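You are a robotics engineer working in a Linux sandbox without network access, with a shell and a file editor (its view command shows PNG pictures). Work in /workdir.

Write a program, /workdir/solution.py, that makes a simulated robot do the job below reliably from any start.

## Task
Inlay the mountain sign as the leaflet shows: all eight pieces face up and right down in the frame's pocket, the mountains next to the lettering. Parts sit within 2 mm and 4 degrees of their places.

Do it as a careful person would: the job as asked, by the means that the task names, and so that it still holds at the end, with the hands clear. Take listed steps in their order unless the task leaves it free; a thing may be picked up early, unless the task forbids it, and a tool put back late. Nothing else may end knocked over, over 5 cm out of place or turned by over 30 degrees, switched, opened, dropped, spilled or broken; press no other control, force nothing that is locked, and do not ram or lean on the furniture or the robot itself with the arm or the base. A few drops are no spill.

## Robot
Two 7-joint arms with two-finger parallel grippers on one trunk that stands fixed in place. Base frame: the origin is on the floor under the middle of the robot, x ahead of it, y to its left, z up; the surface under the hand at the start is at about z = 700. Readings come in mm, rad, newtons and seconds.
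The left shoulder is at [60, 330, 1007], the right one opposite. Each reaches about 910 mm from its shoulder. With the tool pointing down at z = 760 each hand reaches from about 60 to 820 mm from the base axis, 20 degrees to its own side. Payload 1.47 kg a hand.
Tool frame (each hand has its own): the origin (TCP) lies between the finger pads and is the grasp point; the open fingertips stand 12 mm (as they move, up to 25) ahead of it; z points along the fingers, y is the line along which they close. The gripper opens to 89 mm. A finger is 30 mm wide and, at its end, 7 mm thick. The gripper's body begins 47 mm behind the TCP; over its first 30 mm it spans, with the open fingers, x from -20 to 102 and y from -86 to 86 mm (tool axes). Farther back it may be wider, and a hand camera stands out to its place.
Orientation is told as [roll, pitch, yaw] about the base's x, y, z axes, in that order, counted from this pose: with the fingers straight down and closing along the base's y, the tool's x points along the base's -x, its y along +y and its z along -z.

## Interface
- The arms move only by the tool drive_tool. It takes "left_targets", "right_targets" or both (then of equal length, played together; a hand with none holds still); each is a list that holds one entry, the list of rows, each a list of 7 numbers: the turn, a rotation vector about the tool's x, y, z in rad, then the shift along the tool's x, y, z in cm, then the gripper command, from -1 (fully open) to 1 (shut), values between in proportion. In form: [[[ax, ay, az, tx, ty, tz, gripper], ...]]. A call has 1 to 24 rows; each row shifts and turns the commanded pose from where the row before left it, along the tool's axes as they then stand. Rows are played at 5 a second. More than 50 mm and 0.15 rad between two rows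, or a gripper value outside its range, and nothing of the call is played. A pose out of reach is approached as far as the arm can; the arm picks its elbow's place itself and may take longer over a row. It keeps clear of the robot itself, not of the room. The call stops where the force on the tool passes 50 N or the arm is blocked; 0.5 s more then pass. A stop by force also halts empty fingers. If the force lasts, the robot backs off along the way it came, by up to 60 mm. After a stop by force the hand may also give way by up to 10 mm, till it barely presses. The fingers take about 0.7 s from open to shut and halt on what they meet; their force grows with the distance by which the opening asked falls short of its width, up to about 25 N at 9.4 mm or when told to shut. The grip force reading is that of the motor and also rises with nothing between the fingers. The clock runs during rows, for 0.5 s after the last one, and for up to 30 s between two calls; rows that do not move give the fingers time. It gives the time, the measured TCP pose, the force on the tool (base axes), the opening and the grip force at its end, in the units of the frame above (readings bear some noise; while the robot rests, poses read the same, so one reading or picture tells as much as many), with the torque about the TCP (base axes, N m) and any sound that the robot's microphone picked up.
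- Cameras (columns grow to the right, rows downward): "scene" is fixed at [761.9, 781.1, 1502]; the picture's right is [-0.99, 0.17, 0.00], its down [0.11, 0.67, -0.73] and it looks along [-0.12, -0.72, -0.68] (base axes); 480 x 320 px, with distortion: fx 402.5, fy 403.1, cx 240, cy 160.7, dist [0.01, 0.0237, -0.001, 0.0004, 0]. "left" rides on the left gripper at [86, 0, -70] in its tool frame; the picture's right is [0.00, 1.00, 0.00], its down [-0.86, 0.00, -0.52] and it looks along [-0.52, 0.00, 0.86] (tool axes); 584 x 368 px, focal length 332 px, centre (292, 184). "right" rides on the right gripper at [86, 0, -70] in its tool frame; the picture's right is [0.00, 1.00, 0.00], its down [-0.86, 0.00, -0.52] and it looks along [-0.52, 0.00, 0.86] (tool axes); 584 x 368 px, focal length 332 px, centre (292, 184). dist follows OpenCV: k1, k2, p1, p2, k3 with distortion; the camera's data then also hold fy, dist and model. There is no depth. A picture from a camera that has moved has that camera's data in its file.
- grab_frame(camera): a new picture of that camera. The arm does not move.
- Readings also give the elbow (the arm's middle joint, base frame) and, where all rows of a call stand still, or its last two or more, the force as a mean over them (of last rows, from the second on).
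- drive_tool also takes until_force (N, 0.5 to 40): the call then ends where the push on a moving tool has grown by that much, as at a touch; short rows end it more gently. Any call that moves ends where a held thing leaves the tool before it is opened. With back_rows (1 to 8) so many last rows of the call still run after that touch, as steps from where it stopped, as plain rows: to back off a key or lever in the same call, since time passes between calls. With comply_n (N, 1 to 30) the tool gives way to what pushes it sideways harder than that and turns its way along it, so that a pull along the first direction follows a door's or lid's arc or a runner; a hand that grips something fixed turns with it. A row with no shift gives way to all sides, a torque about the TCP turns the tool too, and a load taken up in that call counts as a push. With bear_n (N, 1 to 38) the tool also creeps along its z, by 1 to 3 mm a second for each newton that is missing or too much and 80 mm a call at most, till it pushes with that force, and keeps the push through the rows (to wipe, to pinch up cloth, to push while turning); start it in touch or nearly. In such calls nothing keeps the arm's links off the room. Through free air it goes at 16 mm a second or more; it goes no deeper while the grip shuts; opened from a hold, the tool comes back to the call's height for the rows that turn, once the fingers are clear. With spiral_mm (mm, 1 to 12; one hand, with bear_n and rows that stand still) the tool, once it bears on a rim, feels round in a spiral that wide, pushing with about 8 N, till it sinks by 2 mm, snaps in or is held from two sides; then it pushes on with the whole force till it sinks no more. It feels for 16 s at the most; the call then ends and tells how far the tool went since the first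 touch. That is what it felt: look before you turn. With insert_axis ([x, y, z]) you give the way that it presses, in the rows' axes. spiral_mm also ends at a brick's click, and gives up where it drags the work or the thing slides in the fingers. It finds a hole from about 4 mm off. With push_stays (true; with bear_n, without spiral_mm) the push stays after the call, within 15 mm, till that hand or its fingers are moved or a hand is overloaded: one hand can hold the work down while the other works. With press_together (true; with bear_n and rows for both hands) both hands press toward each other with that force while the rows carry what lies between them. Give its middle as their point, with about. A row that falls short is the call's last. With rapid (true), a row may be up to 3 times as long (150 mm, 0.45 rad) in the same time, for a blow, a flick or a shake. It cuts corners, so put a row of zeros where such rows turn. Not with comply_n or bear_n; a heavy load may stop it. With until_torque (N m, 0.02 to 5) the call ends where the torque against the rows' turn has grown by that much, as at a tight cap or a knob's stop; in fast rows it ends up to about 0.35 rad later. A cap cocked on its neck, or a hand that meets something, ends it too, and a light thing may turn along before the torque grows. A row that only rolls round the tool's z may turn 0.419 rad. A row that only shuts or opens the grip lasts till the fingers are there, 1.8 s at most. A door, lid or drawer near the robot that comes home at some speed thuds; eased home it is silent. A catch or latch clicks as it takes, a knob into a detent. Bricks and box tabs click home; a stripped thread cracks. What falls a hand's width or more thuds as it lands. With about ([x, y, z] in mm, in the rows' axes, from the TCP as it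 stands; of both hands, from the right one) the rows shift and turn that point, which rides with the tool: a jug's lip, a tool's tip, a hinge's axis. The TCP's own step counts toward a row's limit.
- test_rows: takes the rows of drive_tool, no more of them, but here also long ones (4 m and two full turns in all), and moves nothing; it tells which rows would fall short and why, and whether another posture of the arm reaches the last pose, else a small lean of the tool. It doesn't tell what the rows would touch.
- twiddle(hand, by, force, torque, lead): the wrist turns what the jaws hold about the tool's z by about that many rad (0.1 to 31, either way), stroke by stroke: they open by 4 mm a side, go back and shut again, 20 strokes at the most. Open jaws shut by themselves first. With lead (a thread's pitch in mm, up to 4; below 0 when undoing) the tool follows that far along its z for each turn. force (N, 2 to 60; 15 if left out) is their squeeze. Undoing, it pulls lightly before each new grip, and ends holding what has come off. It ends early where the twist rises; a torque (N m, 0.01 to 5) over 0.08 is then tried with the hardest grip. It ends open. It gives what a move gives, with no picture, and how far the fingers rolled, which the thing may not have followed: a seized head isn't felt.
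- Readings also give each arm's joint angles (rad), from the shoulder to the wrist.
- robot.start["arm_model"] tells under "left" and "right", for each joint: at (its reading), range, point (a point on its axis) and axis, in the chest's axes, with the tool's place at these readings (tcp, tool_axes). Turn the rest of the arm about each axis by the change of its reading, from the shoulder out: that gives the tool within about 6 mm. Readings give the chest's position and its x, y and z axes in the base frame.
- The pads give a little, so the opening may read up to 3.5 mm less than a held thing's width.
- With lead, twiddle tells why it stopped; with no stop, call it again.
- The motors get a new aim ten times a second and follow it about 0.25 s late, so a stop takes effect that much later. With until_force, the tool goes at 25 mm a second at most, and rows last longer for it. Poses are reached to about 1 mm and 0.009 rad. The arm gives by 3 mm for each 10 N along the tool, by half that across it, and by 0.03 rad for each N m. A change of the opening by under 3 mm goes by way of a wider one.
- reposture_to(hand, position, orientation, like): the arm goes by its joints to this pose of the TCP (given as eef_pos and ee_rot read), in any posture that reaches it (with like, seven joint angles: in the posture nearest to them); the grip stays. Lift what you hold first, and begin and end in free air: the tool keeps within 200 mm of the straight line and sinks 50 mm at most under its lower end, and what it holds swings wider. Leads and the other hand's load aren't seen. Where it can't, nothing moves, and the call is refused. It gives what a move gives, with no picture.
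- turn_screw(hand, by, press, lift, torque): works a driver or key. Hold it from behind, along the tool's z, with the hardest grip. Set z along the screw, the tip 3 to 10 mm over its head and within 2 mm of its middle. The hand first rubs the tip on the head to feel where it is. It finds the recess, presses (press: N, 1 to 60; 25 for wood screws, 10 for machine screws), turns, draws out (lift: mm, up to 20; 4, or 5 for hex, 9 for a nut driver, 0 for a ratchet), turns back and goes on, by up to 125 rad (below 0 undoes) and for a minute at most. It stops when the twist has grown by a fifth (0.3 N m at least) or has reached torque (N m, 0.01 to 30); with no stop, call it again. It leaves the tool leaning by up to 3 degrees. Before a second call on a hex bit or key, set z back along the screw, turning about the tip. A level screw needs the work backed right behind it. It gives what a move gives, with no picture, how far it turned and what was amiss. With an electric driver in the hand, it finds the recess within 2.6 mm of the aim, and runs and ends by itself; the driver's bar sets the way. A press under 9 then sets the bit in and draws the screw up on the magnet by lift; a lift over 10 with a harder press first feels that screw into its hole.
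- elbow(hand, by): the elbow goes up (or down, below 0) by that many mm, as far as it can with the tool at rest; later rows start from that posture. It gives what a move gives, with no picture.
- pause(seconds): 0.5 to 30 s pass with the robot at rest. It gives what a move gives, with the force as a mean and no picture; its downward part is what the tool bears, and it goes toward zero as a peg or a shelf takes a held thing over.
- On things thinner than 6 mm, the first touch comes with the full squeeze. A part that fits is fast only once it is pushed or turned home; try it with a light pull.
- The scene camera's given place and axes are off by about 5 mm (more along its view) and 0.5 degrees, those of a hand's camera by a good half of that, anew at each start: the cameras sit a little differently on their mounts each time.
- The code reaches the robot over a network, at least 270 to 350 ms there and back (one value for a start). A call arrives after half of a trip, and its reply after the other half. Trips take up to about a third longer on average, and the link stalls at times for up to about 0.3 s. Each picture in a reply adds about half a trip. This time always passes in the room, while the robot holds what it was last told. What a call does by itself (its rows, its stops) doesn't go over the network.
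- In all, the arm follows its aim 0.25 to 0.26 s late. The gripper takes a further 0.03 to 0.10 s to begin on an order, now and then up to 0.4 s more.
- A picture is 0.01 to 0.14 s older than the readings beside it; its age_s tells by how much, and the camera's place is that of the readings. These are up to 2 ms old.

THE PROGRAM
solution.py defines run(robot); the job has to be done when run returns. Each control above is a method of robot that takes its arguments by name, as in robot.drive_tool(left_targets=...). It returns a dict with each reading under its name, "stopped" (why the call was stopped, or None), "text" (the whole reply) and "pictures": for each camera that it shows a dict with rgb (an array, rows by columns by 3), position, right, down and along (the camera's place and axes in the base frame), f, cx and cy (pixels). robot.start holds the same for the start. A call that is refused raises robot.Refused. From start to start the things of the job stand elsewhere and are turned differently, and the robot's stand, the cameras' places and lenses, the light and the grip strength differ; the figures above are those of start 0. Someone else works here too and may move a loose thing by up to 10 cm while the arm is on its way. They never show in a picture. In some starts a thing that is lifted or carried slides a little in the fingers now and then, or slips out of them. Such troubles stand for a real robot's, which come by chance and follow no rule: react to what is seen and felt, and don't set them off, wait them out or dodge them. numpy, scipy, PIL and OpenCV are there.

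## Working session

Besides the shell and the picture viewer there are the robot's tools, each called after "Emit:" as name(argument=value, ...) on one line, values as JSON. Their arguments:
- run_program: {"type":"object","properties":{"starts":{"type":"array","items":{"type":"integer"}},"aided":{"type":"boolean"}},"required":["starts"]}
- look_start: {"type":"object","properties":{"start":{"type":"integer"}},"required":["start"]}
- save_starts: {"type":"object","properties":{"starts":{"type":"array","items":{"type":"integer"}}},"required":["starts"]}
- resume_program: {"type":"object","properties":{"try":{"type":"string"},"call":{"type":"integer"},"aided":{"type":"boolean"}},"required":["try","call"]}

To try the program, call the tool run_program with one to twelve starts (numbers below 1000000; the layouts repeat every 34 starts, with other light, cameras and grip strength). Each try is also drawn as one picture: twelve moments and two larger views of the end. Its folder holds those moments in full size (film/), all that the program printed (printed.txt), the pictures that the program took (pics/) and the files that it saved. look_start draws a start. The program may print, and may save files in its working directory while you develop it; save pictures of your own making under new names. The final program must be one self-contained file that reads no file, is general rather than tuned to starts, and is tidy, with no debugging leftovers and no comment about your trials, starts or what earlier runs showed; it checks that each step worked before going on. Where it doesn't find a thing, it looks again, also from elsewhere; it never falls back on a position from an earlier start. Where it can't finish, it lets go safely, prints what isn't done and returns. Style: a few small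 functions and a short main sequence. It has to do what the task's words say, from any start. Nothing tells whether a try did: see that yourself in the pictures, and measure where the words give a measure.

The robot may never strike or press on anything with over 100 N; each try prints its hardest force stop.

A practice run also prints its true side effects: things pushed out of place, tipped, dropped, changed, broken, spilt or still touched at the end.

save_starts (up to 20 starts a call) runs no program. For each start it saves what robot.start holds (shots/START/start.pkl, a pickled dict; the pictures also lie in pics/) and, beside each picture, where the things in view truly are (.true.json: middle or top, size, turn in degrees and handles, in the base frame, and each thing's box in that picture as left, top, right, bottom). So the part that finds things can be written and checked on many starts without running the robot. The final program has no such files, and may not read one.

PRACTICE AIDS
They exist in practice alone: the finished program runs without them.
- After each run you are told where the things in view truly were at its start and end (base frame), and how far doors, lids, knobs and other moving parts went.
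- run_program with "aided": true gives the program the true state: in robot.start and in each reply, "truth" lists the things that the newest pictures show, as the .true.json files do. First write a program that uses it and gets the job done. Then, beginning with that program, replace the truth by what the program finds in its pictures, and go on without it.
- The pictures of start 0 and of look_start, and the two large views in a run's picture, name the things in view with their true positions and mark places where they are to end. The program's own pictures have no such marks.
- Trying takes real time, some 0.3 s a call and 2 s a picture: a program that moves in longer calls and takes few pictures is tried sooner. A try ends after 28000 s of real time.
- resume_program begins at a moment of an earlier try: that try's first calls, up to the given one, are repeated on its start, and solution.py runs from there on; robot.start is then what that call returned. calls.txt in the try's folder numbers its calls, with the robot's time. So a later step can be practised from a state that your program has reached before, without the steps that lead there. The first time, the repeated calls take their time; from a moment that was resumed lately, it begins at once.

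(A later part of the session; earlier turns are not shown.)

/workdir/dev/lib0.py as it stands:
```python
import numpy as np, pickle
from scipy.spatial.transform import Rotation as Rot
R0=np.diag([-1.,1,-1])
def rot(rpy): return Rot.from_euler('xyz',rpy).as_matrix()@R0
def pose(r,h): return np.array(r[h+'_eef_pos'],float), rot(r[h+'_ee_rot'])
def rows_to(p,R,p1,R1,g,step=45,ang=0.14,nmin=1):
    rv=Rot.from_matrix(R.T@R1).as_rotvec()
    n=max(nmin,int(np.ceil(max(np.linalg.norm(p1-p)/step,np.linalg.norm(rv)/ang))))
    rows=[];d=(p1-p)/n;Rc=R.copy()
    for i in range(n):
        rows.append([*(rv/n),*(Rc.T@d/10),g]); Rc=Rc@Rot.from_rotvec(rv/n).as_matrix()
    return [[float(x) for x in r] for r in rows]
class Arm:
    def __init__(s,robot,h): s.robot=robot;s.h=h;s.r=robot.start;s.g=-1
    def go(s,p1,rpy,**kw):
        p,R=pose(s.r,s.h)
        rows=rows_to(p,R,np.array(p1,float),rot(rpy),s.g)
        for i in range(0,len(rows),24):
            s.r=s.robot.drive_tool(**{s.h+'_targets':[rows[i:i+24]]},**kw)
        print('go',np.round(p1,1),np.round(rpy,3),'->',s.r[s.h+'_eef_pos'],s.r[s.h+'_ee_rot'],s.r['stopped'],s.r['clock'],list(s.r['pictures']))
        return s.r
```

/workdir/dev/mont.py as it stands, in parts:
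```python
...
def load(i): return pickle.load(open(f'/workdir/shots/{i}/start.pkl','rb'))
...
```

```bash
cd /workdir; head -62 runs/005_start21/printed.txt | cut -c1-210; python3 -c "
import cv2,numpy as np,pickle
o=pickle.load(open('runs/005_start21/out.pkl','rb'))
a=[list(r['pictures'].values())[0]['rgb'][::-1,::-1,::-1] for r in o]
print(len(a),o[0].keys())
cv2.imwrite('dev/b.png',np.vstack([np.hstack([a[i] for i in k]) for k in ((1,3,5),(6,8,9),(11,12,14))]))
"
```

```text
go [ 400 -200 1000] [0 0 0] -> [398.8, -201.2, 1003.7] [0.002, 0.0, 0.0] None 2.1 []
go [380 284 850] [0 0 0] -> [380.1, 283.3, 850.8] [0.001, 0.003, 0.0] None 4.2 []
raw 1 [0, 0, 0, 0, 0, 0, -1] {} -> [380.4, 283.7, 851.1] [0.0, 0.0, 0.0] [0.0, -0.9, 0.4] 88.7 None 5.2
raw 1 [0, 0, 0, 0, 0, 0, -1] {} -> [380.4, 283.7, 851.1] [0.0, 0.0, 0.0] [-0.8, 0.4, 0.1] 88.7 None 6.3
raw 3 [0, 0, 0, 0, 0, 0, -1] {} -> [380.4, 283.7, 851.1] [0.0, 0.0, 0.0] [-0.7, -1.1, -0.3] 88.7 None 7.8
[380.4, 283.7, 851.1] [0.0, 0.0, 0.0]
go [380 284 850] [0 0 0] -> [380.1, 284.5, 849.4] [0.0, 0.0, 0.0] None 10.7 []
raw 2 [0, 0, 0, 0, 0, 0, -1] {} -> [380.1, 284.4, 849.5] [0.0, 0.0, 0.0] [-0.2, 0.2, -0.2] 88.7 None 12.0
raw 2 [0, 0, 0, 0.03, 0, 0, -1] {} -> [380.1, 284.4, 849.5] [0.0, 0.0, 0.0] [0.7, 0.6, -0.2] 88.7 None 13.2
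raw 2 [0, 0, 0, 0.03, 0, 0, -1] {} -> [380.1, 284.4, 849.5] [0.0, 0.0, 0.0] [0.7, -0.5, 0.3] 88.7 None 14.5
raw 2 [0, 0, 0, 0.03, 0, 0, -1] {} -> [379.4, 283.7, 849.4] [0.0, 0.0, 0.0] [-1.0, 0.5, -0.6] 88.7 None 15.8
raw 2 [0, 0, 0, 0.03, 0, 0, -1] {} -> [378.6, 284.6, 848.4] [0.0, 0.0, 0.0] [-1.0, 0.4, 0.0] 88.7 None 17.0
raw 2 [0, 0, 0, 0, 0.03, 0, -1] {} -> [378.6, 284.6, 848.5] [0.0, 0.0, 0.0] [-0.6, -0.1, -0.6] 88.7 None 18.3
raw 2 [0, 0, 0, 0, 0.03, 0, -1] {} -> [378.6, 284.6, 848.5] [0.0, 0.0, 0.0] [-0.7, 0.5, 0.0] 88.7 None 19.6
raw 2 [0, 0, 0, 0, 0.03, 0, -1] {} -> [379.4, 285.2, 848.5] [0.0, 0.0, 0.0] [0.0, 0.1, 0.0] 88.7 None 20.8
raw 2 [0, 0, 0, 0, 0.03, 0, -1] {} -> [379.4, 285.4, 849.6] [0.0, 0.0, 0.0] [0.4, 0.5, -0.1] 88.7 None 22.1
raw 2 [0, 0, 0.003, 0, 0, 0, -1] {} -> [378.5, 285.9, 849.5] [0.0, 0.0, 0.0] [0.1, -0.3, -0.2] 88.7 None 23.4
raw 2 [0, 0, 0.003, 0, 0, 0, -1] {} -> [378.6, 285.9, 849.5] [0.0, 0.0, -0.009] [-0.2, 0.7, -0.4] 88.7 None 24.6
raw 2 [0, 0, 0.003, 0, 0, 0, -1] {} -> [379.2, 285.5, 849.0] [0.0, 0.0, -0.009] [-0.4, 0.3, 0.3] 88.7 None 25.9
raw 2 [0, 0, 0.003, 0, 0, 0, -1] {} -> [379.0, 285.6, 848.9] [0.0, 0.0, -0.009] [-0.7, -0.8, 0.2] 88.7 None 27.2
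raw 2 [0, 0, 0, 3, 0, 0, -1] {} -> [319.9, 286.3, 848.2] [0.0, -0.004, -0.01] [0.2, -0.7, -1.2] 88.7 None 28.4
raw 2 [0, 0, 0, -3, 0, 0, -1] {} -> [380.9, 286.3, 848.7] [0.0, 0.002, -0.01] [0.9, 0.2, 0.7] 88.7 None 29.7
raw 3 [0, 0, 0, 0, 0, 0, -1] {} -> [381.0, 286.6, 849.3] [0.0, 0.0, -0.009] [0.8, -0.9, 0.4] 88.7 None 31.2
raw 2 [0, 0, 0, 3, 0, 0, -1] {} -> [319.8, 285.4, 848.0] [0.0, -0.004, -0.009] [0.2, 0.9, -0.2] 88.7 None 32.4
raw 2 [0, 0, 0, -3, 0, 0, -1] {} -> [378.8, 285.6, 849.9] [0.0, 0.003, -0.01] [1.1, -0.7, -0.3] 88.7 None 33.7
raw 3 [0, 0, 0, 0, 0, 0, -1] {} -> [378.0, 285.8, 849.7] [0.0, 0.0, -0.009] [0.7, 1.2, -0.6] 88.7 None 35.2
go [440 284 760] [0 0 0] -> [441.9, 284.2, 759.3] [0.002, -0.002, -0.005] None 37.0 []
raw 3 [0, 0, 0, 0, 0, 0, -1] {} -> [441.5, 284.4, 759.3] [0.002, -0.003, -0.005] [0.5, 0.6, -0.3] 88.7 None 38.5
raw 24 [0, 0, 0, 0, 0, 0.2, -1] {'until_force': 3} -> [441.3, 284.1, 725.2] [0.002, -0.003, -0.005] [0.2, -0.2, 0.3] 88.7 stopped in row 19 (left hand): the force on the tool changed by as much as was asked; th
clock: 43.2
left_eef_pos: [441.3, 284.1, 725.2]
left_ee_rot: [0.002, -0.003, -0.005]
left_wrist_forc
raw 3 [0, 0, 0, 0, 0, 0, -1] {} -> [441.3, 284.0, 725.2] [0.002, -0.003, -0.005] [0.1, 0.3, 1.1] 88.7 None 44.7
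go [440 284 760] [0 0 0] -> [439.6, 282.9, 759.9] [-0.005, 0.003, 0.001] None 46.8 []
raw 3 [0, 0, 0, 0, 0, 0, -0.2] {} -> [439.7, 282.9, 760.0] [-0.005, 0.003, 0.001] [0.8, 0.7, 0.0] 52.6 None 48.3
raw 24 [0, 0, 0, 0, 0, 0.2, -0.2] {'until_force': 3} -> [440.0, 283.3, 735.4] [-0.005, 0.003, 0.001] [0.7, 0.7, 1.0] 52.6 stopped in row 14 (left hand): the force on the tool changed by as much as was asked; th
clock: 51.9
left_eef_pos: [440.0, 283.3, 735.4]
left_ee_rot: [-0.005, 0.003, 0.001]
left_wrist_force
raw 3 [0, 0, 0, 0, 0, 0, -0.2] {} -> [439.3, 284.0, 735.6] [-0.005, 0.003, 0.001] [0.1, -0.4, -1.0] 52.6 None 53.4
go [440 284 760] [0 0 0] -> [439.4, 283.3, 759.7] [0.001, -0.002, 0.002] None 55.5 []
raw 3 [0, 0, 0, 0, 0, 0, 0.1] {} -> [439.5, 283.3, 759.6] [0.001, -0.004, 0.002] [-0.2, 0.2, 0.7] 40.1 None 57.0
raw 24 [0, 0, 0, 0, 0, 0.2, 0.1] {'until_force': 3} -> [440.8, 283.7, 737.1] [0.001, -0.002, 0.002] [0.8, 1.4, 0.5] 40.1 stopped in row 14 (left hand): the force on the tool changed by as much as was asked; the
clock: 60.6
left_eef_pos: [440.8, 283.7, 737.1]
left_ee_rot: [0.001, -0.002, 0.002]
left_wrist_force
raw 3 [0, 0, 0, 0, 0, 0, 0.1] {} -> [439.1, 283.3, 737.0] [0.001, -0.004, 0.002] [0.1, 0.1, -0.9] 40.1 None 62.1
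go [440 284 760] [0 0 0] -> [441.5, 283.7, 759.7] [0.0, 0.007, 0.002] None 64.2 []
raw 3 [0, 0, 0, 0, 0, 0, 1] {} -> [441.4, 283.7, 759.7] [0.0, 0.007, 0.002] [0.7, 0.0, 0.0] 0.0 None 65.7
raw 24 [0, 0, 0, 0, 0, 0.2, 1] {'until_force': 3} -> [441.0, 284.3, 737.4] [0.0, 0.007, 0.002] [-1.1, -0.2, -0.1] 0.0 stopped in row 13 (left hand): the force on the tool changed by as much as was asked; the co
clock: 69.3
left_eef_pos: [441.0, 284.3, 737.4]
left_ee_rot: [0.0, 0.007, 0.002]
left_wrist_force: [
raw 3 [0, 0, 0, 0, 0, 0, 1] {} -> [440.5, 285.1, 737.4] [0.0, 0.007, 0.002] [0.0, -0.4, -0.3] 0.0 None 70.7
go [440 284 780] [0 0 0] -> [440.5, 283.0, 779.9] [0.005, -0.002, -0.007] None 72.8 []
raw 2 [0, 0, 0, 0, 0, 0, -1] {} -> [440.5, 283.0, 779.9] [0.005, -0.002, -0.007] [0.1, 0.5, 0.1] 88.7 None 74.1
go [440 284 760] [0 0 0] -> [441.0, 285.1, 759.9] [-0.005, -0.002, 0.002] None 75.7 []
raw 2 [0, 0, 0, 0, 0, 0, -1] {} -> [440.6, 284.8, 760.0] [-0.007, -0.002, 0.002] [-0.2, -0.5, 0.3] 88.7 None 77.0
16 dict_keys(['stopped', 'text', 'taken', 'pictures', 'tag', 'read'])
```

View /workdir/dev/b.png

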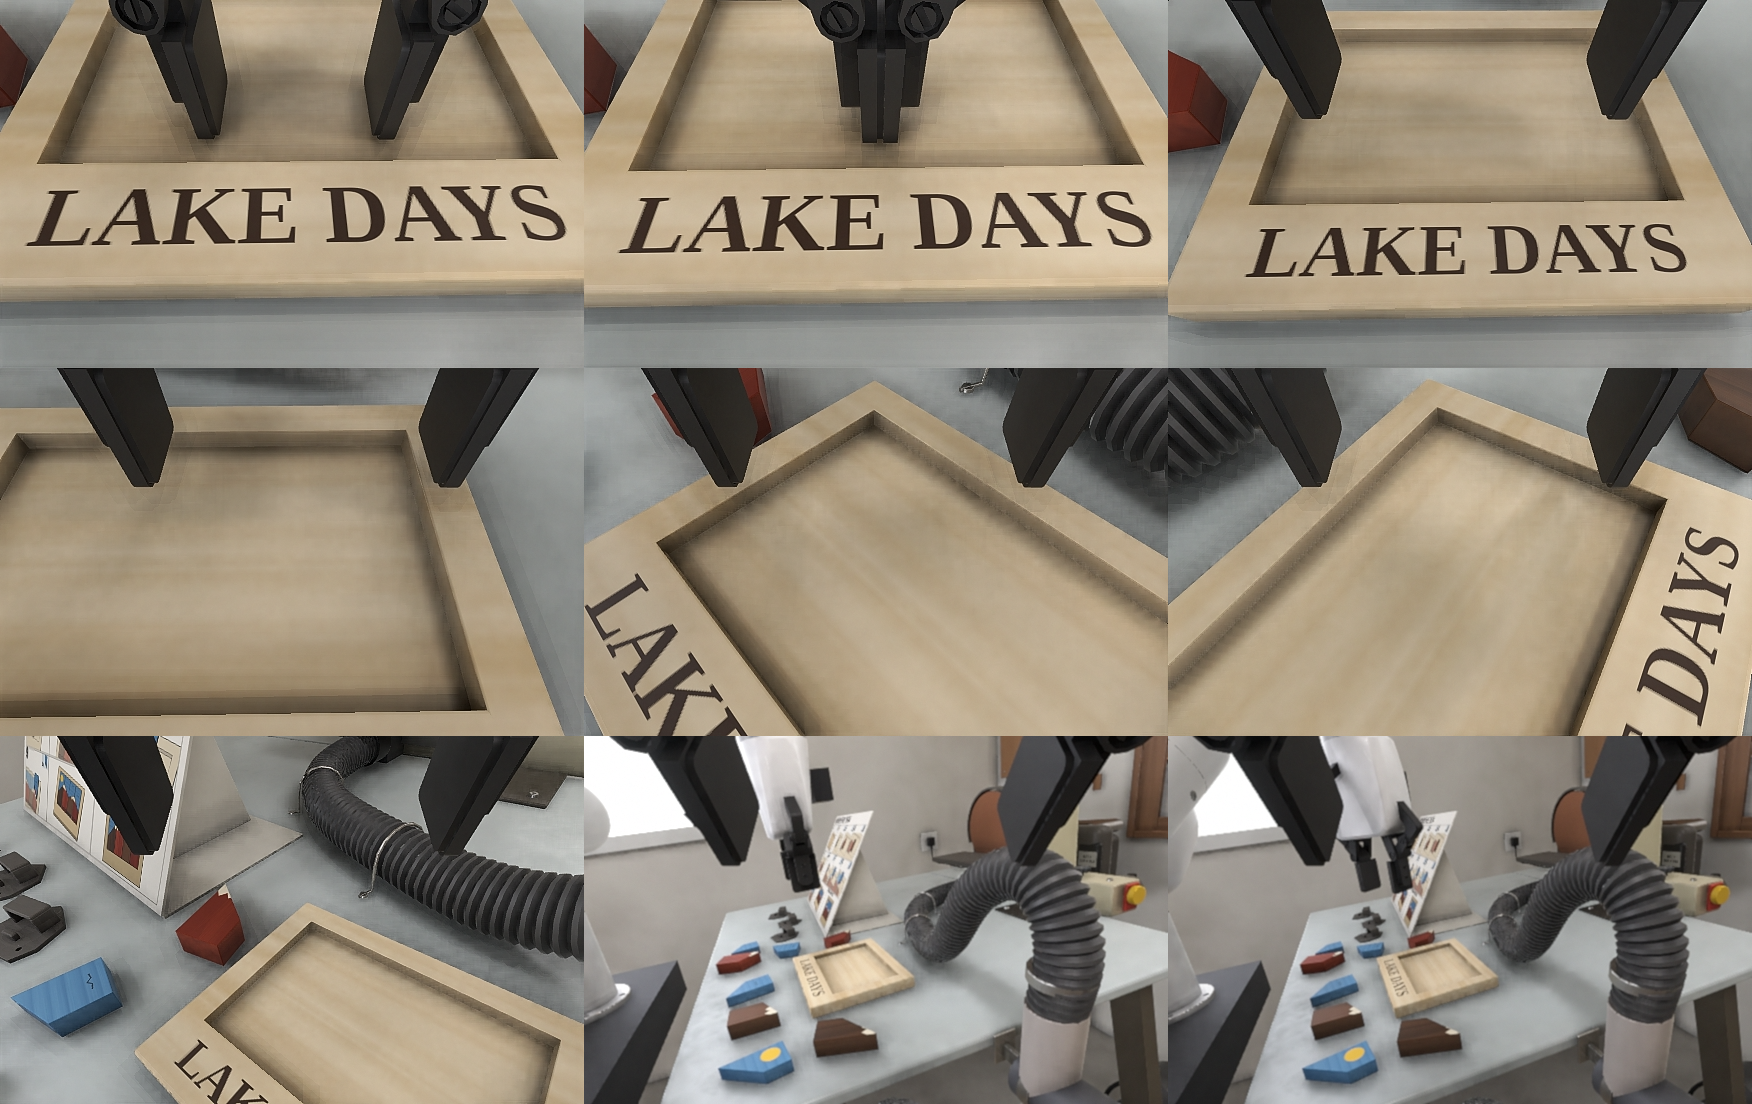

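```bash
cd /workdir; cat > dev/meas.py <<'E'
import numpy as np,cv2,pickle,sys
from scipy.spatial.transform import Rotation as Rot
from scipy.optimize import least_squares
from scipy.ndimage import map_coordinates
views=[]
for f,sel in (('runs/004_start21/out.pkl',range(4,11)),('runs/005_start21/out.pkl',range(0,12))):
    o=pickle.load(open(f,'rb'))
    for i in sel: views.append(o[i]['pictures']['left'])
names=['M1','M2','M3','M4','S1','S2','S3','S4']
init={'M1':(409,113,-107,34,73),'M2':(271,444,-109,74,46),'M3':(302,213,-91,46,66),'M4':(480,428,-77,66,30),
      'S1':(303,108,-79,72,33),'S2':(280,521,-83,33,59),'S3':(362,458,-105,59,39),'S4':(291,315,-80,39,75)}
P={'cam':np.zeros(6),'k':np.zeros(4),'F':np.array([454,284,np.radians(-89)]),'Fd':np.array([196,160,-81,81,-43,63,721,712.])}
for n in names:
    x,y,a,l,r=init[n]; P[n]=np.array([x,y,np.radians(a),40,l,r,24 if n[0]=='M' else 18.])
for i in range(len(views)): P[f'v{i}']=np.zeros(6)
keys=list(P); 
def pack(P): return np.concatenate([P[k] for k in keys])
def unpack(x):
    o={};i=0
    for k in keys: o[k]=x[i:i+len(P[k])]; i+=len(P[k])
    return o
def cam(Q,i):
    v=views[i];A=np.array([v['right'],v['down'],v['along']]).T
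    c=Q['cam']+Q[f'v{i}']
    return v['position']+A@c[:3], A@Rot.from_rotvec(c[3:]).as_matrix()
def proj(Q,i,X):
    p,A=cam(Q,i);c=(X-p)@A;xy=c[:,:2]/c[:,2:]
    k=Q['k']; xy=xy*(1+k[1]*(xy**2).sum(1,keepdims=True))
    return xy*(332.1+k[0])+[291.5+k[2],183.5+k[3]]
def place(poly,z,x,y,a):
    c,s=np.cos(a),np.sin(a);poly=np.array(poly,float)
    return np.c_[x+c*poly[:,0]-s*poly[:,1],y+s*poly[:,0]+c*poly[:,1],np.full(len(poly),z)]
def rings(Q):
    R={}
    W,H,u0,u1,v0,v1,zt,zf=Q['Fd']
    R['Fo']=place([(-W/2,-H/2),(W/2,-H/2),(W/2,H/2),(-W/2,H/2)],zt-0.6,*Q['F'])
    pk=[(u0,v0),(u1,v0),(u1,v1),(u0,v1)]
    R['Fp']=place(pk,zt,*Q['F']);R['Ff']=place(pk,zf,*Q['F'])
    for n in names:
        x,y,a,w,l,r,t=Q[n];h=max(l,r)/2
        poly=[(-w/2,-h),(w/2,-h),(w/2,r-h),(-w/2,l-h)] if n[0]=='M' else [(-w/2,h-l),(w/2,h-r),(w/2,h),(-w/2,h)]
        R[n+'t']=place(poly,700+t,x,y,a);R[n+'b']=place(poly,700,x,y,a)
    return R
def measure(Q,rng):
    R=rings(Q);obs=[]
    for i,v in enumerate(views):
        im=v['rgb'].astype(np.float32);p,A=cam(Q,i)
        dark=cv2.dilate(((im.max(2)<60)&(im.max(2)-im.min(2)<12)).astype(np.uint8),np.ones((7,7)))
        for k,X in R.items():
            for e in range(4):
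                a,b=X[e],X[(e+1)%4];d=b-a;n3=np.array([d[1],-d[0],0]);facing=n3@(p-a)>0
                if k=='Ff' and facing: continue
                if k[-1]=='b' and not facing: continue
                if k=='Fo' and facing: continue
                if ((np.array([a,b])-p)@A[:,2]).min()<30: continue
                # skip when top and bottom edges nearly coincide
                o={'Fp':'Ff','Ff':'Fp'}.get(k, k[:-1]+('b' if k[-1]=='t' else 't')) if k!='Fo' else None
                uv=proj(Q,i,np.array([a,b]));L=np.linalg.norm(uv[1]-uv[0]);t=(uv[1]-uv[0])/L;nn=np.array([t[1],-t[0]])
                if o and (facing!=(k[0]=='F')):
                    if abs((proj(Q,i,R[o][e:e+1])[0]-uv[0])@nn)<5: continue
                for s in np.linspace(.1,.9,max(2,min(14,int(L/12)))):
                    q=proj(Q,i,(a+s*d)[None])[0]
                    if not(8<q[0]<575 and 8<q[1]<360) or dark[int(q[1]),int(q[0])] or np.linalg.norm(a+s*d-p)>330: continue
                    r=np.arange(-rng,rng+.01,.25);g=q+r[:,None,None]*nn+np.arange(-4,5)[None,:,None]*t
                    pr=np.stack([map_coordinates(im[...,c],[g[...,1],g[...,0]],order=1).mean(1) for c in range(3)],1)
                    gr=np.linalg.norm(pr[6:]-pr[:-6],axis=1);j=gr.argmax()
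                    if j in(0,len(gr)-1) or gr[j]<10: continue
                    dj=.5*(gr[j-1]-gr[j+1])/(gr[j-1]-2*gr[j]+gr[j+1])
                    obs.append((i,k,e,s,*(q+nn*(r[j+3]+dj*.25)),*nn))
    return obs
x=pack(P)
for rng in (9,7,5,3.5,2.5,2.5):
    obs=measure(unpack(x),rng)
    I=np.array([o[0] for o in obs]);rk=list(rings(P));K=np.array([rk.index(o[1]) for o in obs]);E=np.array([o[2] for o in obs]);D=np.array([o[3:] for o in obs])
    def res(x,raw=False):
        Q=unpack(x);R=np.array(list(rings(Q).values()));X=R[K,E]*(1-D[:,:1])+R[K,(E+1)%4]*D[:,:1];r=np.zeros(len(obs))
        for i in range(len(views)):
            m=I==i
            if m.any(): r[m]=((proj(Q,i,X[m])-D[m,1:3])*D[m,3:5]).sum(1)
        if raw: return r
        st=1 if rng<4 else 30
        r=np.sign(r)*np.sqrt(np.log1p((r/(rng/8))**2))*rng/8
        pri=[Q['cam']*[.1,.1,.1,50,50,50],Q['k']*[.1,10,.1,.1]*st,(Q['Fd']-P['Fd'])*.02*st]+[(Q[n][3:]-P[n][3:])*.02*st for n in names]+[Q[f'v{i}']*[5,5,5,1000,1000,1000] for i in range(len(views))]
        return np.concatenate([r]+pri)
    x=least_squares(res,x,x_scale='jac',max_nfev=15).x
    r=res(x,True);print(rng,len(obs),np.median(abs(r)))
Q=unpack(x);np.set_printoptions(precision=3,suppress=True,linewidth=150)
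for k in keys: print(k,Q[k], np.degrees(Q[k][2]) if k in names+['F'] else '')
print('pocket',Q['Fd'][3]-Q['Fd'][2],Q['Fd'][5]-Q['Fd'][4])
E
time python3 dev/meas.py
```

```text
9 1804 0.14287915620409047
7 1747 0.11751705541880872
5 1710 0.10788087814501665
3.5 1734 0.10120010646912209
2.5 1714 0.09722978307633162
2.5 1714 0.09901420898598425
cam [ 1.562 -2.78   0.583 -0.005  0.002 -0.003] 
k [ 0.122  0.     0.228 -0.617] 
F [452.277 284.097  -1.551] -88.87742319526352
Fd [195.252 159.591 -80.315  80.302 -43.161  62.416 719.808 711.858] 
M1 [407.071 113.461  -1.873  39.049  31.949  72.94   23.151] -107.3114287212516
M2 [269.647 444.748  -1.897  39.991  74.007  45.369  23.542] -108.67211570314394
M3 [300.337 213.474  -1.589  39.129  45.65   66.023  23.687] -91.03853297866766
M4 [478.4   429.632  -1.333  39.404  65.802  30.242  22.49 ] -76.36886609523015
S1 [300.97  107.996  -1.384  39.742  72.692  30.026  16.61 ] -79.30868293479915
S2 [277.752 521.537  -1.452  39.855  30.556  58.56   17.143] -83.19019550415467
S3 [360.25  458.185  -1.831  39.216  58.36   38.689  17.221] -104.89396554535539
S4 [289.773 315.258  -1.394  39.324  39.045  74.522  16.948] -79.86044348823947
v0 [-0.028  0.048 -0.001 -0.    -0.     0.   ] 
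v1 [-0.079  0.088 -0.005 -0.    -0.001 -0.   ] 
v2 [ 0.081 -0.021  0.035  0.     0.001  0.   ] 
v3 [ 0.075  0.04  -0.012 -0.     0.     0.   ] 
v4 [-0.02   0.079  0.049 -0.    -0.     0.   ] 
v5 [-0.067  0.049  0.057 -0.    -0.001 -0.   ] 
v6 [ 0.051 -0.05  -0.022  0.     0.    -0.   ] 
v7 [-0.017 -0.083  0.033  0.    -0.     0.   ] 
v8 [ 0.074 -0.077  0.069  0.     0.    -0.   ] 
v9 [-0.003  0.09  -0.021 -0.     0.    -0.   ] 
v10 [-0.009  0.068 -0.081 -0.    -0.     0.   ] 
v11 [ 0.031  0.011 -0.12   0.     0.    -0.   ] 
v12 [ 0.035  0.02   0.018 -0.     0.    -0.   ] 
v13 [ 0.019 -0.05   0.073  0.     0.     0.   ] 
v14 [-0.023 -0.085 -0.06   0.    -0.    -0.   ] 
v15 [-0.038 -0.041  0.027  0.    -0.     0.   ] 
v16 [-0.043  0.002 -0.032 -0.    -0.     0.   ] 
v17 [-0.047 -0.011 -0.013  0.    -0.    -0.   ] 
v18 [ 0.01  -0.078  0.007  0.     0.    -0.   ] 
pocket 160.6170119581064 105.57711503920086
real	0m34.984s
user	0m44.177s
sys	0m0.260s
```

```bash
cd /workdir; cat dev/lib0.py > solution.py; cat >> solution.py <<'E'
def run(robot):
    h='right'
    p,R=pose(robot.start,h); S=dict(p=p,R=R,r=robot.start); log=[]
    def go(p1,R1,tag,still=0,**kw):
        rows=rows_to(S['p'],S['R'],np.array(p1,float),R1,-0.1,**{k:kw.pop(k) for k in ('step','nmin') if k in kw})+[[0,0,0,0,0,0,-0.1]]*still
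        r=robot.drive_tool(right_targets=[rows],**kw); S.update(p=np.array(p1,float),R=R1,r=r)
        q,Q=pose(r,h); e=q-S['p']; er=Rot.from_matrix(Q@R1.T).as_rotvec()
        print(tag,np.round(S['p'],1),'err',np.round(e,1),np.round(er*1000).astype(int),r['right_joint angles'],r['stopped'] or '')
        return e,er
    np.set_printoptions(suppress=True,linewidth=200)
    R1=rot([0,-0.1,-0.7]); P=np.array([600,-110,800.])
    go(P,R1,'far',2); go(P,R1,'still')
    for k in range(1,16): go(P-[0,0,0.5*k],R1,'dz')
    P=P-[0,0,7.5]
    for k in range(1,12): go(P+[0.3*k,0,0],R1,'dx')
    for k in range(10,-1,-1): go(P+[0.3*k,0,0],R1,'dx-')
    for k in range(3):
        go(P+[0,0,10],R1,'up',1); go(P,R1,'down',1)
    for k in range(2):
        go(P+[0,0,10],R1,'up',1); go(P,R1,'slowdown',0,nmin=12)
    for k in range(2):
        go(P+[0,0,10],R1,'up',1); go(P,R1,'uf',0,nmin=8,until_force=5)
    for t in range(3):
        T=P+[7*t,-5*t,3]; c=T.copy()
        for k in range(6):
            e,er=go(c,R1,'servo',0); m=c+e-T; print('      miss',np.round(m,1)); c=c-0.6*m
    print(robot.test_rows(right_targets=[rows_to(S['p'],S['R'],np.array([800,-50,760.]),R1,-1,step=400,ang=3)]))
E
```

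```text
(no output)
```

Emit:
run_program(starts=[0])

```text
start 0: the program ran to its end; ended at 83 s after 72 calls; force stops 0; side effects: none; picture: runs/006_start0/film.png
truly, at the start (base frame, mm): maple sign frame middle [589.0, -118.0, 710.0], turned -121.0 degrees; brown mountain piece middle [486.0, -264.0, 712.0], turned 119.0 degrees; blue sky piece middle [370.0, -93.0, 709.0], turned -105.0 degrees; red mountain piece middle [585.0, 115.0, 712.0], turned -136.0 degrees; blue sky piece middle [648.0, 180.0, 709.0], turned -112.0 degrees; brown mountain piece middle [425.0, -29.0, 712.0], turned -149.0 degrees; blue sky piece middle [654.0, 36.0, 709.0], turned -126.0 degrees; red mountain piece middle [782.0, -72.0, 712.0], turned -137.0 degrees; blue sky piece middle [490.0, 20.0, 709.0], turned -143.0 degrees; cast cap lifter middle [745.0, 147.0, 711.0], turned -121.0 degrees
truly, at the end (base frame, mm): maple sign frame middle [589.0, -118.0, 710.0], turned -121.0 degrees; brown mountain piece middle [486.0, -264.0, 712.0], turned 119.0 degrees; blue sky piece middle [370.0, -93.0, 709.0], turned -105.0 degrees; red mountain piece middle [585.0, 115.0, 712.0], turned -136.0 degrees; blue sky piece middle [648.0, 180.0, 709.0], turned -112.0 degrees; brown mountain piece middle [425.0, -29.0, 712.0], turned -149.0 degrees; blue sky piece middle [654.0, 36.0, 709.0], turned -126.0 degrees; red mountain piece middle [782.0, -72.0, 712.0], turned -137.0 degrees; blue sky piece middle [490.0, 20.0, 709.0], turned -143.0 degrees; cast cap lifter middle [745.0, 147.0, 711.0], turned -121.0 degrees; cast cap lifter middle [837.0, 210.0, 711.0], turned -133.0 degrees; leaflet middle [974.0, 112.0, 833.0], turned -138.0 degrees
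2, 0.761, 0.829, 1.751, -0.803, 0.941, -1.531] 
      miss [ 0.6 -0.2  0.8]
servo [ 599.1 -109.6  793.7] err [ 1.2 -0.4  1.4] [1 1 2] [-0.272, 0.763, 0.827, 1.751, -0.805, 0.939, -1.531] 
      miss [ 0.3  0.  -0.4]
servo [ 598.9 -109.6  793.9] err [ 0.4 -0.3  1.1] [ 2 -1  2] [-0.274, 0.761, 0.827, 1.756, -0.805, 0.937, -1.529] 
      miss [-0.7  0.1 -0.5]
servo [ 599.3 -109.7  794.2] err [-0.1 -0.1  2.2] [ 2 -1  2] [-0.274, 0.759, 0.829, 1.754, -0.803, 0.939, -1.529] 
      miss [-0.8  0.2  0.9]
servo [ 607.  -115.   795.5] err [ 0.7 -0.6  1.9] [1 1 2] [-0.276, 0.77, 0.824, 1.73, -0.799, 0.949, -1.552] 
      miss [ 0.7 -0.6  1.9]
servo [ 606.6 -114.6  794.4] err [0.5 0.  1.6] [ 2 -1  2] [-0.274, 0.771, 0.822, 1.731, -0.801, 0.946, -1.548] 
      miss [0.1 0.4 0.5]
servo [ 606.5 -114.9  794.1] err [0.7 0.2 2.1] [ 2 -1  2] [-0.274, 0.77, 0.822, 1.731, -0.801, 0.946, -1.548] 
      miss [0.2 0.3 0.7]
servo [ 606.4 -115.1  793.6] err [0.5 0.1 1.7] [1 1 2] [-0.272, 0.773, 0.82, 1.731, -0.803, 0.944, -1.548] 
      miss [-0.1  0.  -0.2]
servo [ 606.5 -115.1  793.8] err [0.5 0.1 1.6] [ 2 -1  2] [-0.272, 0.771, 0.82, 1.731, -0.803, 0.944, -1.548] 
      miss [ 0.   0.  -0.1]
servo [ 606.5 -115.1  793.8] err [0.5 0.1 1.6] [ 2 -1  2] [-0.272, 0.771, 0.82, 1.731, -0.803, 0.944, -1.548] 
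      miss [ 0.   0.  -0.1]
servo [ 614.  -120.   795.5] err [ 0.7 -0.9  1.1] [0 0 0] [-0.276, 0.782, 0.817, 1.707, -0.799, 0.955, -1.569] 
      miss [ 0.7 -0.9  1.1]
servo [ 613.6 -119.5  794.8] err [ 1.1 -1.3  2. ] [1 1 2] [-0.276, 0.782, 0.817, 1.707, -0.799, 0.955, -1.567] 
      miss [ 0.7 -0.8  1.3]
servo [ 613.2 -119.   794.1] err [ 0.8 -0.3  1.5] [1 1 2] [-0.272, 0.782, 0.815, 1.709, -0.801, 0.953, -1.564] 
      miss [0.  0.7 0.1]
servo [ 613.2 -119.4  794. ] err [0.7 0.1 1.5] [1 1 2] [-0.274, 0.782, 0.815, 1.709, -0.801, 0.953, -1.564] 
      miss [-0.1  0.7  0. ]
servo [ 613.2 -119.8  794. ] err [ 0.5 -0.6  2. ] [1 1 2] [-0.276, 0.78, 0.815, 1.712, -0.801, 0.951, -1.566] 
      miss [-0.3 -0.4  0.5]
servo [ 613.4 -119.6  793.7] err [ 0.4 -0.7  1.1] [1 1 2] [-0.274, 0.782, 0.813, 1.712, -0.803, 0.949, -1.566] 
      miss [-0.2 -0.3 -0.7]
{'stopped': None, 'text': 'right hand would fall short: row 1 (row 1: the arm is stretched; short by 56.0 mm and 0.0 rad; no clear posture reaches the last pose from here)', 'right hand would fall short': 'row 1 (row 1: the arm is stretched; short by 56.0 mm and 0.0 rad; no clear posture reaches the last pose from here)', 'pictures': {}}
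```

```bash
cd /workdir; head -60 runs/006_start0/printed.txt | cut -c1-150
```

```text
far [ 600. -110.  800.] err [ 0.1 -0.2  0. ] [0 0 2] [-0.272, 0.75, 0.827, 1.752, -0.792, 0.944, -1.538] 
still [ 600. -110.  800.] err [ 0.1 -0.3  0.1] [0 0 2] [-0.272, 0.75, 0.827, 1.752, -0.792, 0.944, -1.538] 
dz [ 600.  -110.   799.5] err [ 0.1 -0.3  0.6] [0 0 2] [-0.272, 0.75, 0.827, 1.752, -0.792, 0.944, -1.538] 
dz [ 600. -110.  799.] err [ 0.1 -0.2  0. ] [0 0 2] [-0.272, 0.752, 0.827, 1.752, -0.792, 0.942, -1.536] 
dz [ 600.  -110.   798.5] err [ 0.  -0.3 -0.5] [0 0 0] [-0.271, 0.754, 0.826, 1.752, -0.794, 0.941, -1.536] 
dz [ 600. -110.  798.] err [ 0.  -0.3  0. ] [1 1 2] [-0.271, 0.754, 0.826, 1.752, -0.794, 0.941, -1.536] 
dz [ 600.  -110.   797.5] err [-0.1  0.  -0.5] [1 1 2] [-0.271, 0.756, 0.824, 1.752, -0.796, 0.939, -1.534] 
dz [ 600. -110.  797.] err [-0.1 -0.1  0.1] [1 1 2] [-0.271, 0.754, 0.824, 1.752, -0.796, 0.939, -1.534] 
dz [ 600.  -110.   796.5] err [ 0.1  0.1 -0.5] [1 1 2] [-0.269, 0.756, 0.822, 1.752, -0.798, 0.937, -1.534] 
dz [ 600. -110.  796.] err [0.1 0.  0.1] [1 1 2] [-0.269, 0.756, 0.822, 1.754, -0.798, 0.937, -1.534] 
dz [ 600.  -110.   795.5] err [ 0.7 -0.1  0.2] [ 2 -1  2] [-0.267, 0.759, 0.82, 1.751, -0.798, 0.937, -1.534] 
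dz [ 600. -110.  795.] err [ 0.7  0.1 -0.2] [1 1 2] [-0.267, 0.759, 0.819, 1.751, -0.799, 0.935, -1.534] 
dz [ 600.  -110.   794.5] err [0.8 0.1 0.4] [ 2 -1  2] [-0.267, 0.759, 0.82, 1.751, -0.799, 0.935, -1.534] 
dz [ 600. -110.  794.] err [ 0.6 -0.1 -0.4] [1 1 2] [-0.267, 0.761, 0.819, 1.751, -0.801, 0.934, -1.532] 
dz [ 600.  -110.   793.5] err [ 0.6 -0.1  0.2] [1 1 2] [-0.267, 0.761, 0.819, 1.751, -0.801, 0.934, -1.532] 
dz [ 600. -110.  793.] err [ 0.4 -0.1 -0.2] [1 1 2] [-0.265, 0.763, 0.817, 1.752, -0.803, 0.932, -1.531] 
dz [ 600.  -110.   792.5] err [ 0.4 -0.1  0.4] [ 2 -1  2] [-0.265, 0.763, 0.817, 1.752, -0.803, 0.932, -1.531] 
dx [ 600.3 -110.   792.5] err [ 1.3 -0.3  0.3] [1 1 2] [-0.264, 0.764, 0.815, 1.747, -0.801, 0.934, -1.534] 
dx [ 600.6 -110.   792.5] err [ 0.9 -0.3  0.2] [1 1 2] [-0.264, 0.764, 0.815, 1.747, -0.803, 0.934, -1.532] 
dx [ 600.9 -110.   792.5] err [ 0.6 -0.3  0.3] [1 1 2] [-0.264, 0.764, 0.815, 1.747, -0.803, 0.934, -1.532] 
dx [ 601.2 -110.   792.5] err [ 0.3 -0.3  0.2] [ 2 -1  2] [-0.264, 0.764, 0.815, 1.747, -0.803, 0.934, -1.532] 
dx [ 601.5 -110.   792.5] err [ 0.9 -0.3  0.3] [ 2 -1  2] [-0.264, 0.768, 0.815, 1.744, -0.801, 0.935, -1.536] 
dx [ 601.8 -110.   792.5] err [ 0.5 -0.3  0.3] [1 1 2] [-0.264, 0.766, 0.815, 1.744, -0.803, 0.935, -1.534] 
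dx [ 602.1 -110.   792.5] err [ 0.2 -0.3  0.2] [1 1 2] [-0.264, 0.766, 0.815, 1.744, -0.803, 0.935, -1.534] 
dx [ 602.4 -110.   792.5] err [ 1.3 -0.8  0.7] [ 1 -2  0] [-0.262, 0.768, 0.813, 1.738, -0.803, 0.937, -1.538] 
dx [ 602.7 -110.   792.5] err [ 0.7 -0.7  0.3] [0 0 2] [-0.262, 0.77, 0.813, 1.74, -0.801, 0.937, -1.536] 
dx [ 603.  -110.   792.5] err [ 0.4 -0.8  0.4] [ 2 -1  2] [-0.262, 0.77, 0.813, 1.74, -0.801, 0.937, -1.536] 
dx [ 603.3 -110.   792.5] err [ 0.1 -0.8  0.4] [ 2 -1  2] [-0.262, 0.77, 0.813, 1.74, -0.801, 0.937, -1.536] 
dx- [ 603.  -110.   792.5] err [ 0.4 -0.8  0.4] [ 2 -1  2] [-0.262, 0.77, 0.813, 1.74, -0.801, 0.937, -1.536] 
dx- [ 602.7 -110.   792.5] err [ 0.7 -0.7  0.4] [ 2 -1  2] [-0.262, 0.77, 0.813, 1.74, -0.801, 0.937, -1.536] 
dx- [ 602.4 -110.   792.5] err [ 0.  -0.4  0. ] [0 0 2] [-0.264, 0.766, 0.815, 1.744, -0.801, 0.935, -1.534] 
dx- [ 602.1 -110.   792.5] err [ 0.4 -0.4  0.1] [ 2 -1  2] [-0.264, 0.766, 0.815, 1.744, -0.801, 0.935, -1.536] 
dx- [ 601.8 -110.   792.5] err [ 0.7 -0.4  0.1] [0 0 2] [-0.264, 0.766, 0.815, 1.744, -0.801, 0.935, -1.536] 
dx- [ 601.5 -110.   792.5] err [ 1.  -0.4  0.1] [ 2 -1  2] [-0.264, 0.766, 0.815, 1.744, -0.801, 0.935, -1.536] 
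dx- [ 601.2 -110.   792.5] err [-0.1 -0.5  0.1] [0 0 2] [-0.264, 0.764, 0.815, 1.747, -0.801, 0.934, -1.534] 
dx- [ 600.9 -110.   792.5] err [ 1.  -0.4  0.2] [0 0 2] [-0.264, 0.766, 0.815, 1.745, -0.801, 0.934, -1.534] 
dx- [ 600.6 -110.   792.5] err [ 1.3 -0.4  0.3] [ 2 -1  2] [-0.264, 0.766, 0.815, 1.745, -0.801, 0.934, -1.534] 
dx- [ 600.3 -110.   792.5] err [ 0.8 -0.4  0. ] [0 0 2] [-0.265, 0.763, 0.815, 1.751, -0.801, 0.932, -1.532] 
dx- [ 600.  -110.   792.5] err [ 1.2 -0.4  0.1] [ 2 -1  2] [-0.265, 0.763, 0.815, 1.751, -0.801, 0.932, -1.532] 
up [ 600.  -110.   802.5] err [ 1.  -0.3  0.1] [0 0 2] [-0.29, 0.761, 0.852, 1.747, -0.808, 0.96, -1.531] 
down [ 600.  -110.   792.5] err [ 0.8 -0.3 -0.1] [ 2 -1  2] [-0.279, 0.775, 0.838, 1.749, -0.822, 0.942, -1.522] 
up [ 600.  -110.   802.5] err [ 0.6 -0.8 -0.8] [1 1 0] [-0.288, 0.759, 0.85, 1.749, -0.806, 0.956, -1.531] 
down [ 600.  -110.   792.5] err [ 0.8 -0.4 -0.4] [ 2 -1  2] [-0.278, 0.775, 0.834, 1.749, -0.82, 0.941, -1.524] 
up [ 600.  -110.   802.5] err [ 0.6 -0.6 -0.1] [0 0 0] [-0.288, 0.757, 0.848, 1.749, -0.803, 0.956, -1.532] 
down [ 600.  -110.   792.5] err [ 1.  -0.4 -0.2] [ 1 -2  2] [-0.276, 0.773, 0.833, 1.749, -0.819, 0.941, -1.525] 
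up [ 600.  -110.   802.5] err [ 0.6 -0.9 -0.2] [0 0 0] [-0.286, 0.756, 0.845, 1.749, -0.801, 0.955, -1.534] 
slowdown [ 600.  -110.   792.5] err [ 0.9 -0.6  0.9] [1 1 2] [-0.276, 0.77, 0.831, 1.749, -0.813, 0.941, -1.527] 
up [ 600.  -110.   802.5] err [ 0.6 -0.6  0.2] [1 1 2] [-0.284, 0.754, 0.843, 1.749, -0.799, 0.955, -1.536] 
slowdown [ 600.  -110.   792.5] err [ 0.8 -0.3  0.8] [1 1 2] [-0.274, 0.77, 0.829, 1.749, -0.812, 0.939, -1.527] 
up [ 600.  -110.   802.5] err [0.5 0.2 0.9] [1 1 2] [-0.281, 0.752, 0.841, 1.749, -0.796, 0.955, -1.536] 
uf [ 600.  -110.   792.5] err [0.7 0.2 1.4] [1 1 2] [-0.272, 0.768, 0.827, 1.749, -0.81, 0.939, -1.529] 
up [ 600.  -110.   802.5] err [ 0.1 -0.2  1. ] [1 1 2] [-0.281, 0.749, 0.84, 1.751, -0.794, 0.955, -1.538] 
uf [ 600.  -110.   792.5] err [ 0.3 -1.   1.8] [1 1 2] [-0.274, 0.763, 0.826, 1.752, -0.806, 0.937, -1.531] 
servo [ 600.  -110.   795.5] err [ 0.2 -0.2  1.5] [1 1 0] [-0.274, 0.759, 0.829, 1.751, -0.801, 0.942, -1.532] 
      miss [ 0.2 -0.2  1.5]
servo [ 599.9 -109.9  794.6] err [ 0.8 -0.3  1.6] [1 1 2] [-0.272, 0.761, 0.827, 1.751, -0.803, 0.941, -1.531] 
      miss [ 0.7 -0.2  0.7]
servo [ 599.5 -109.8  794.2] err [ 1.1 -0.4  2.1] [1 1 2] [-0.272, 0.761, 0.829, 1.751, -0.803, 0.941, -1.531] 
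      miss [ 0.6 -0.2  0.8]
servo [ 599.1 -109.6  793.7] err [ 1.2 -0.4  1.4] [1 1 2] [-0.272, 0.763, 0.827, 1.751, -0.805, 0.939, -1.531] 
```

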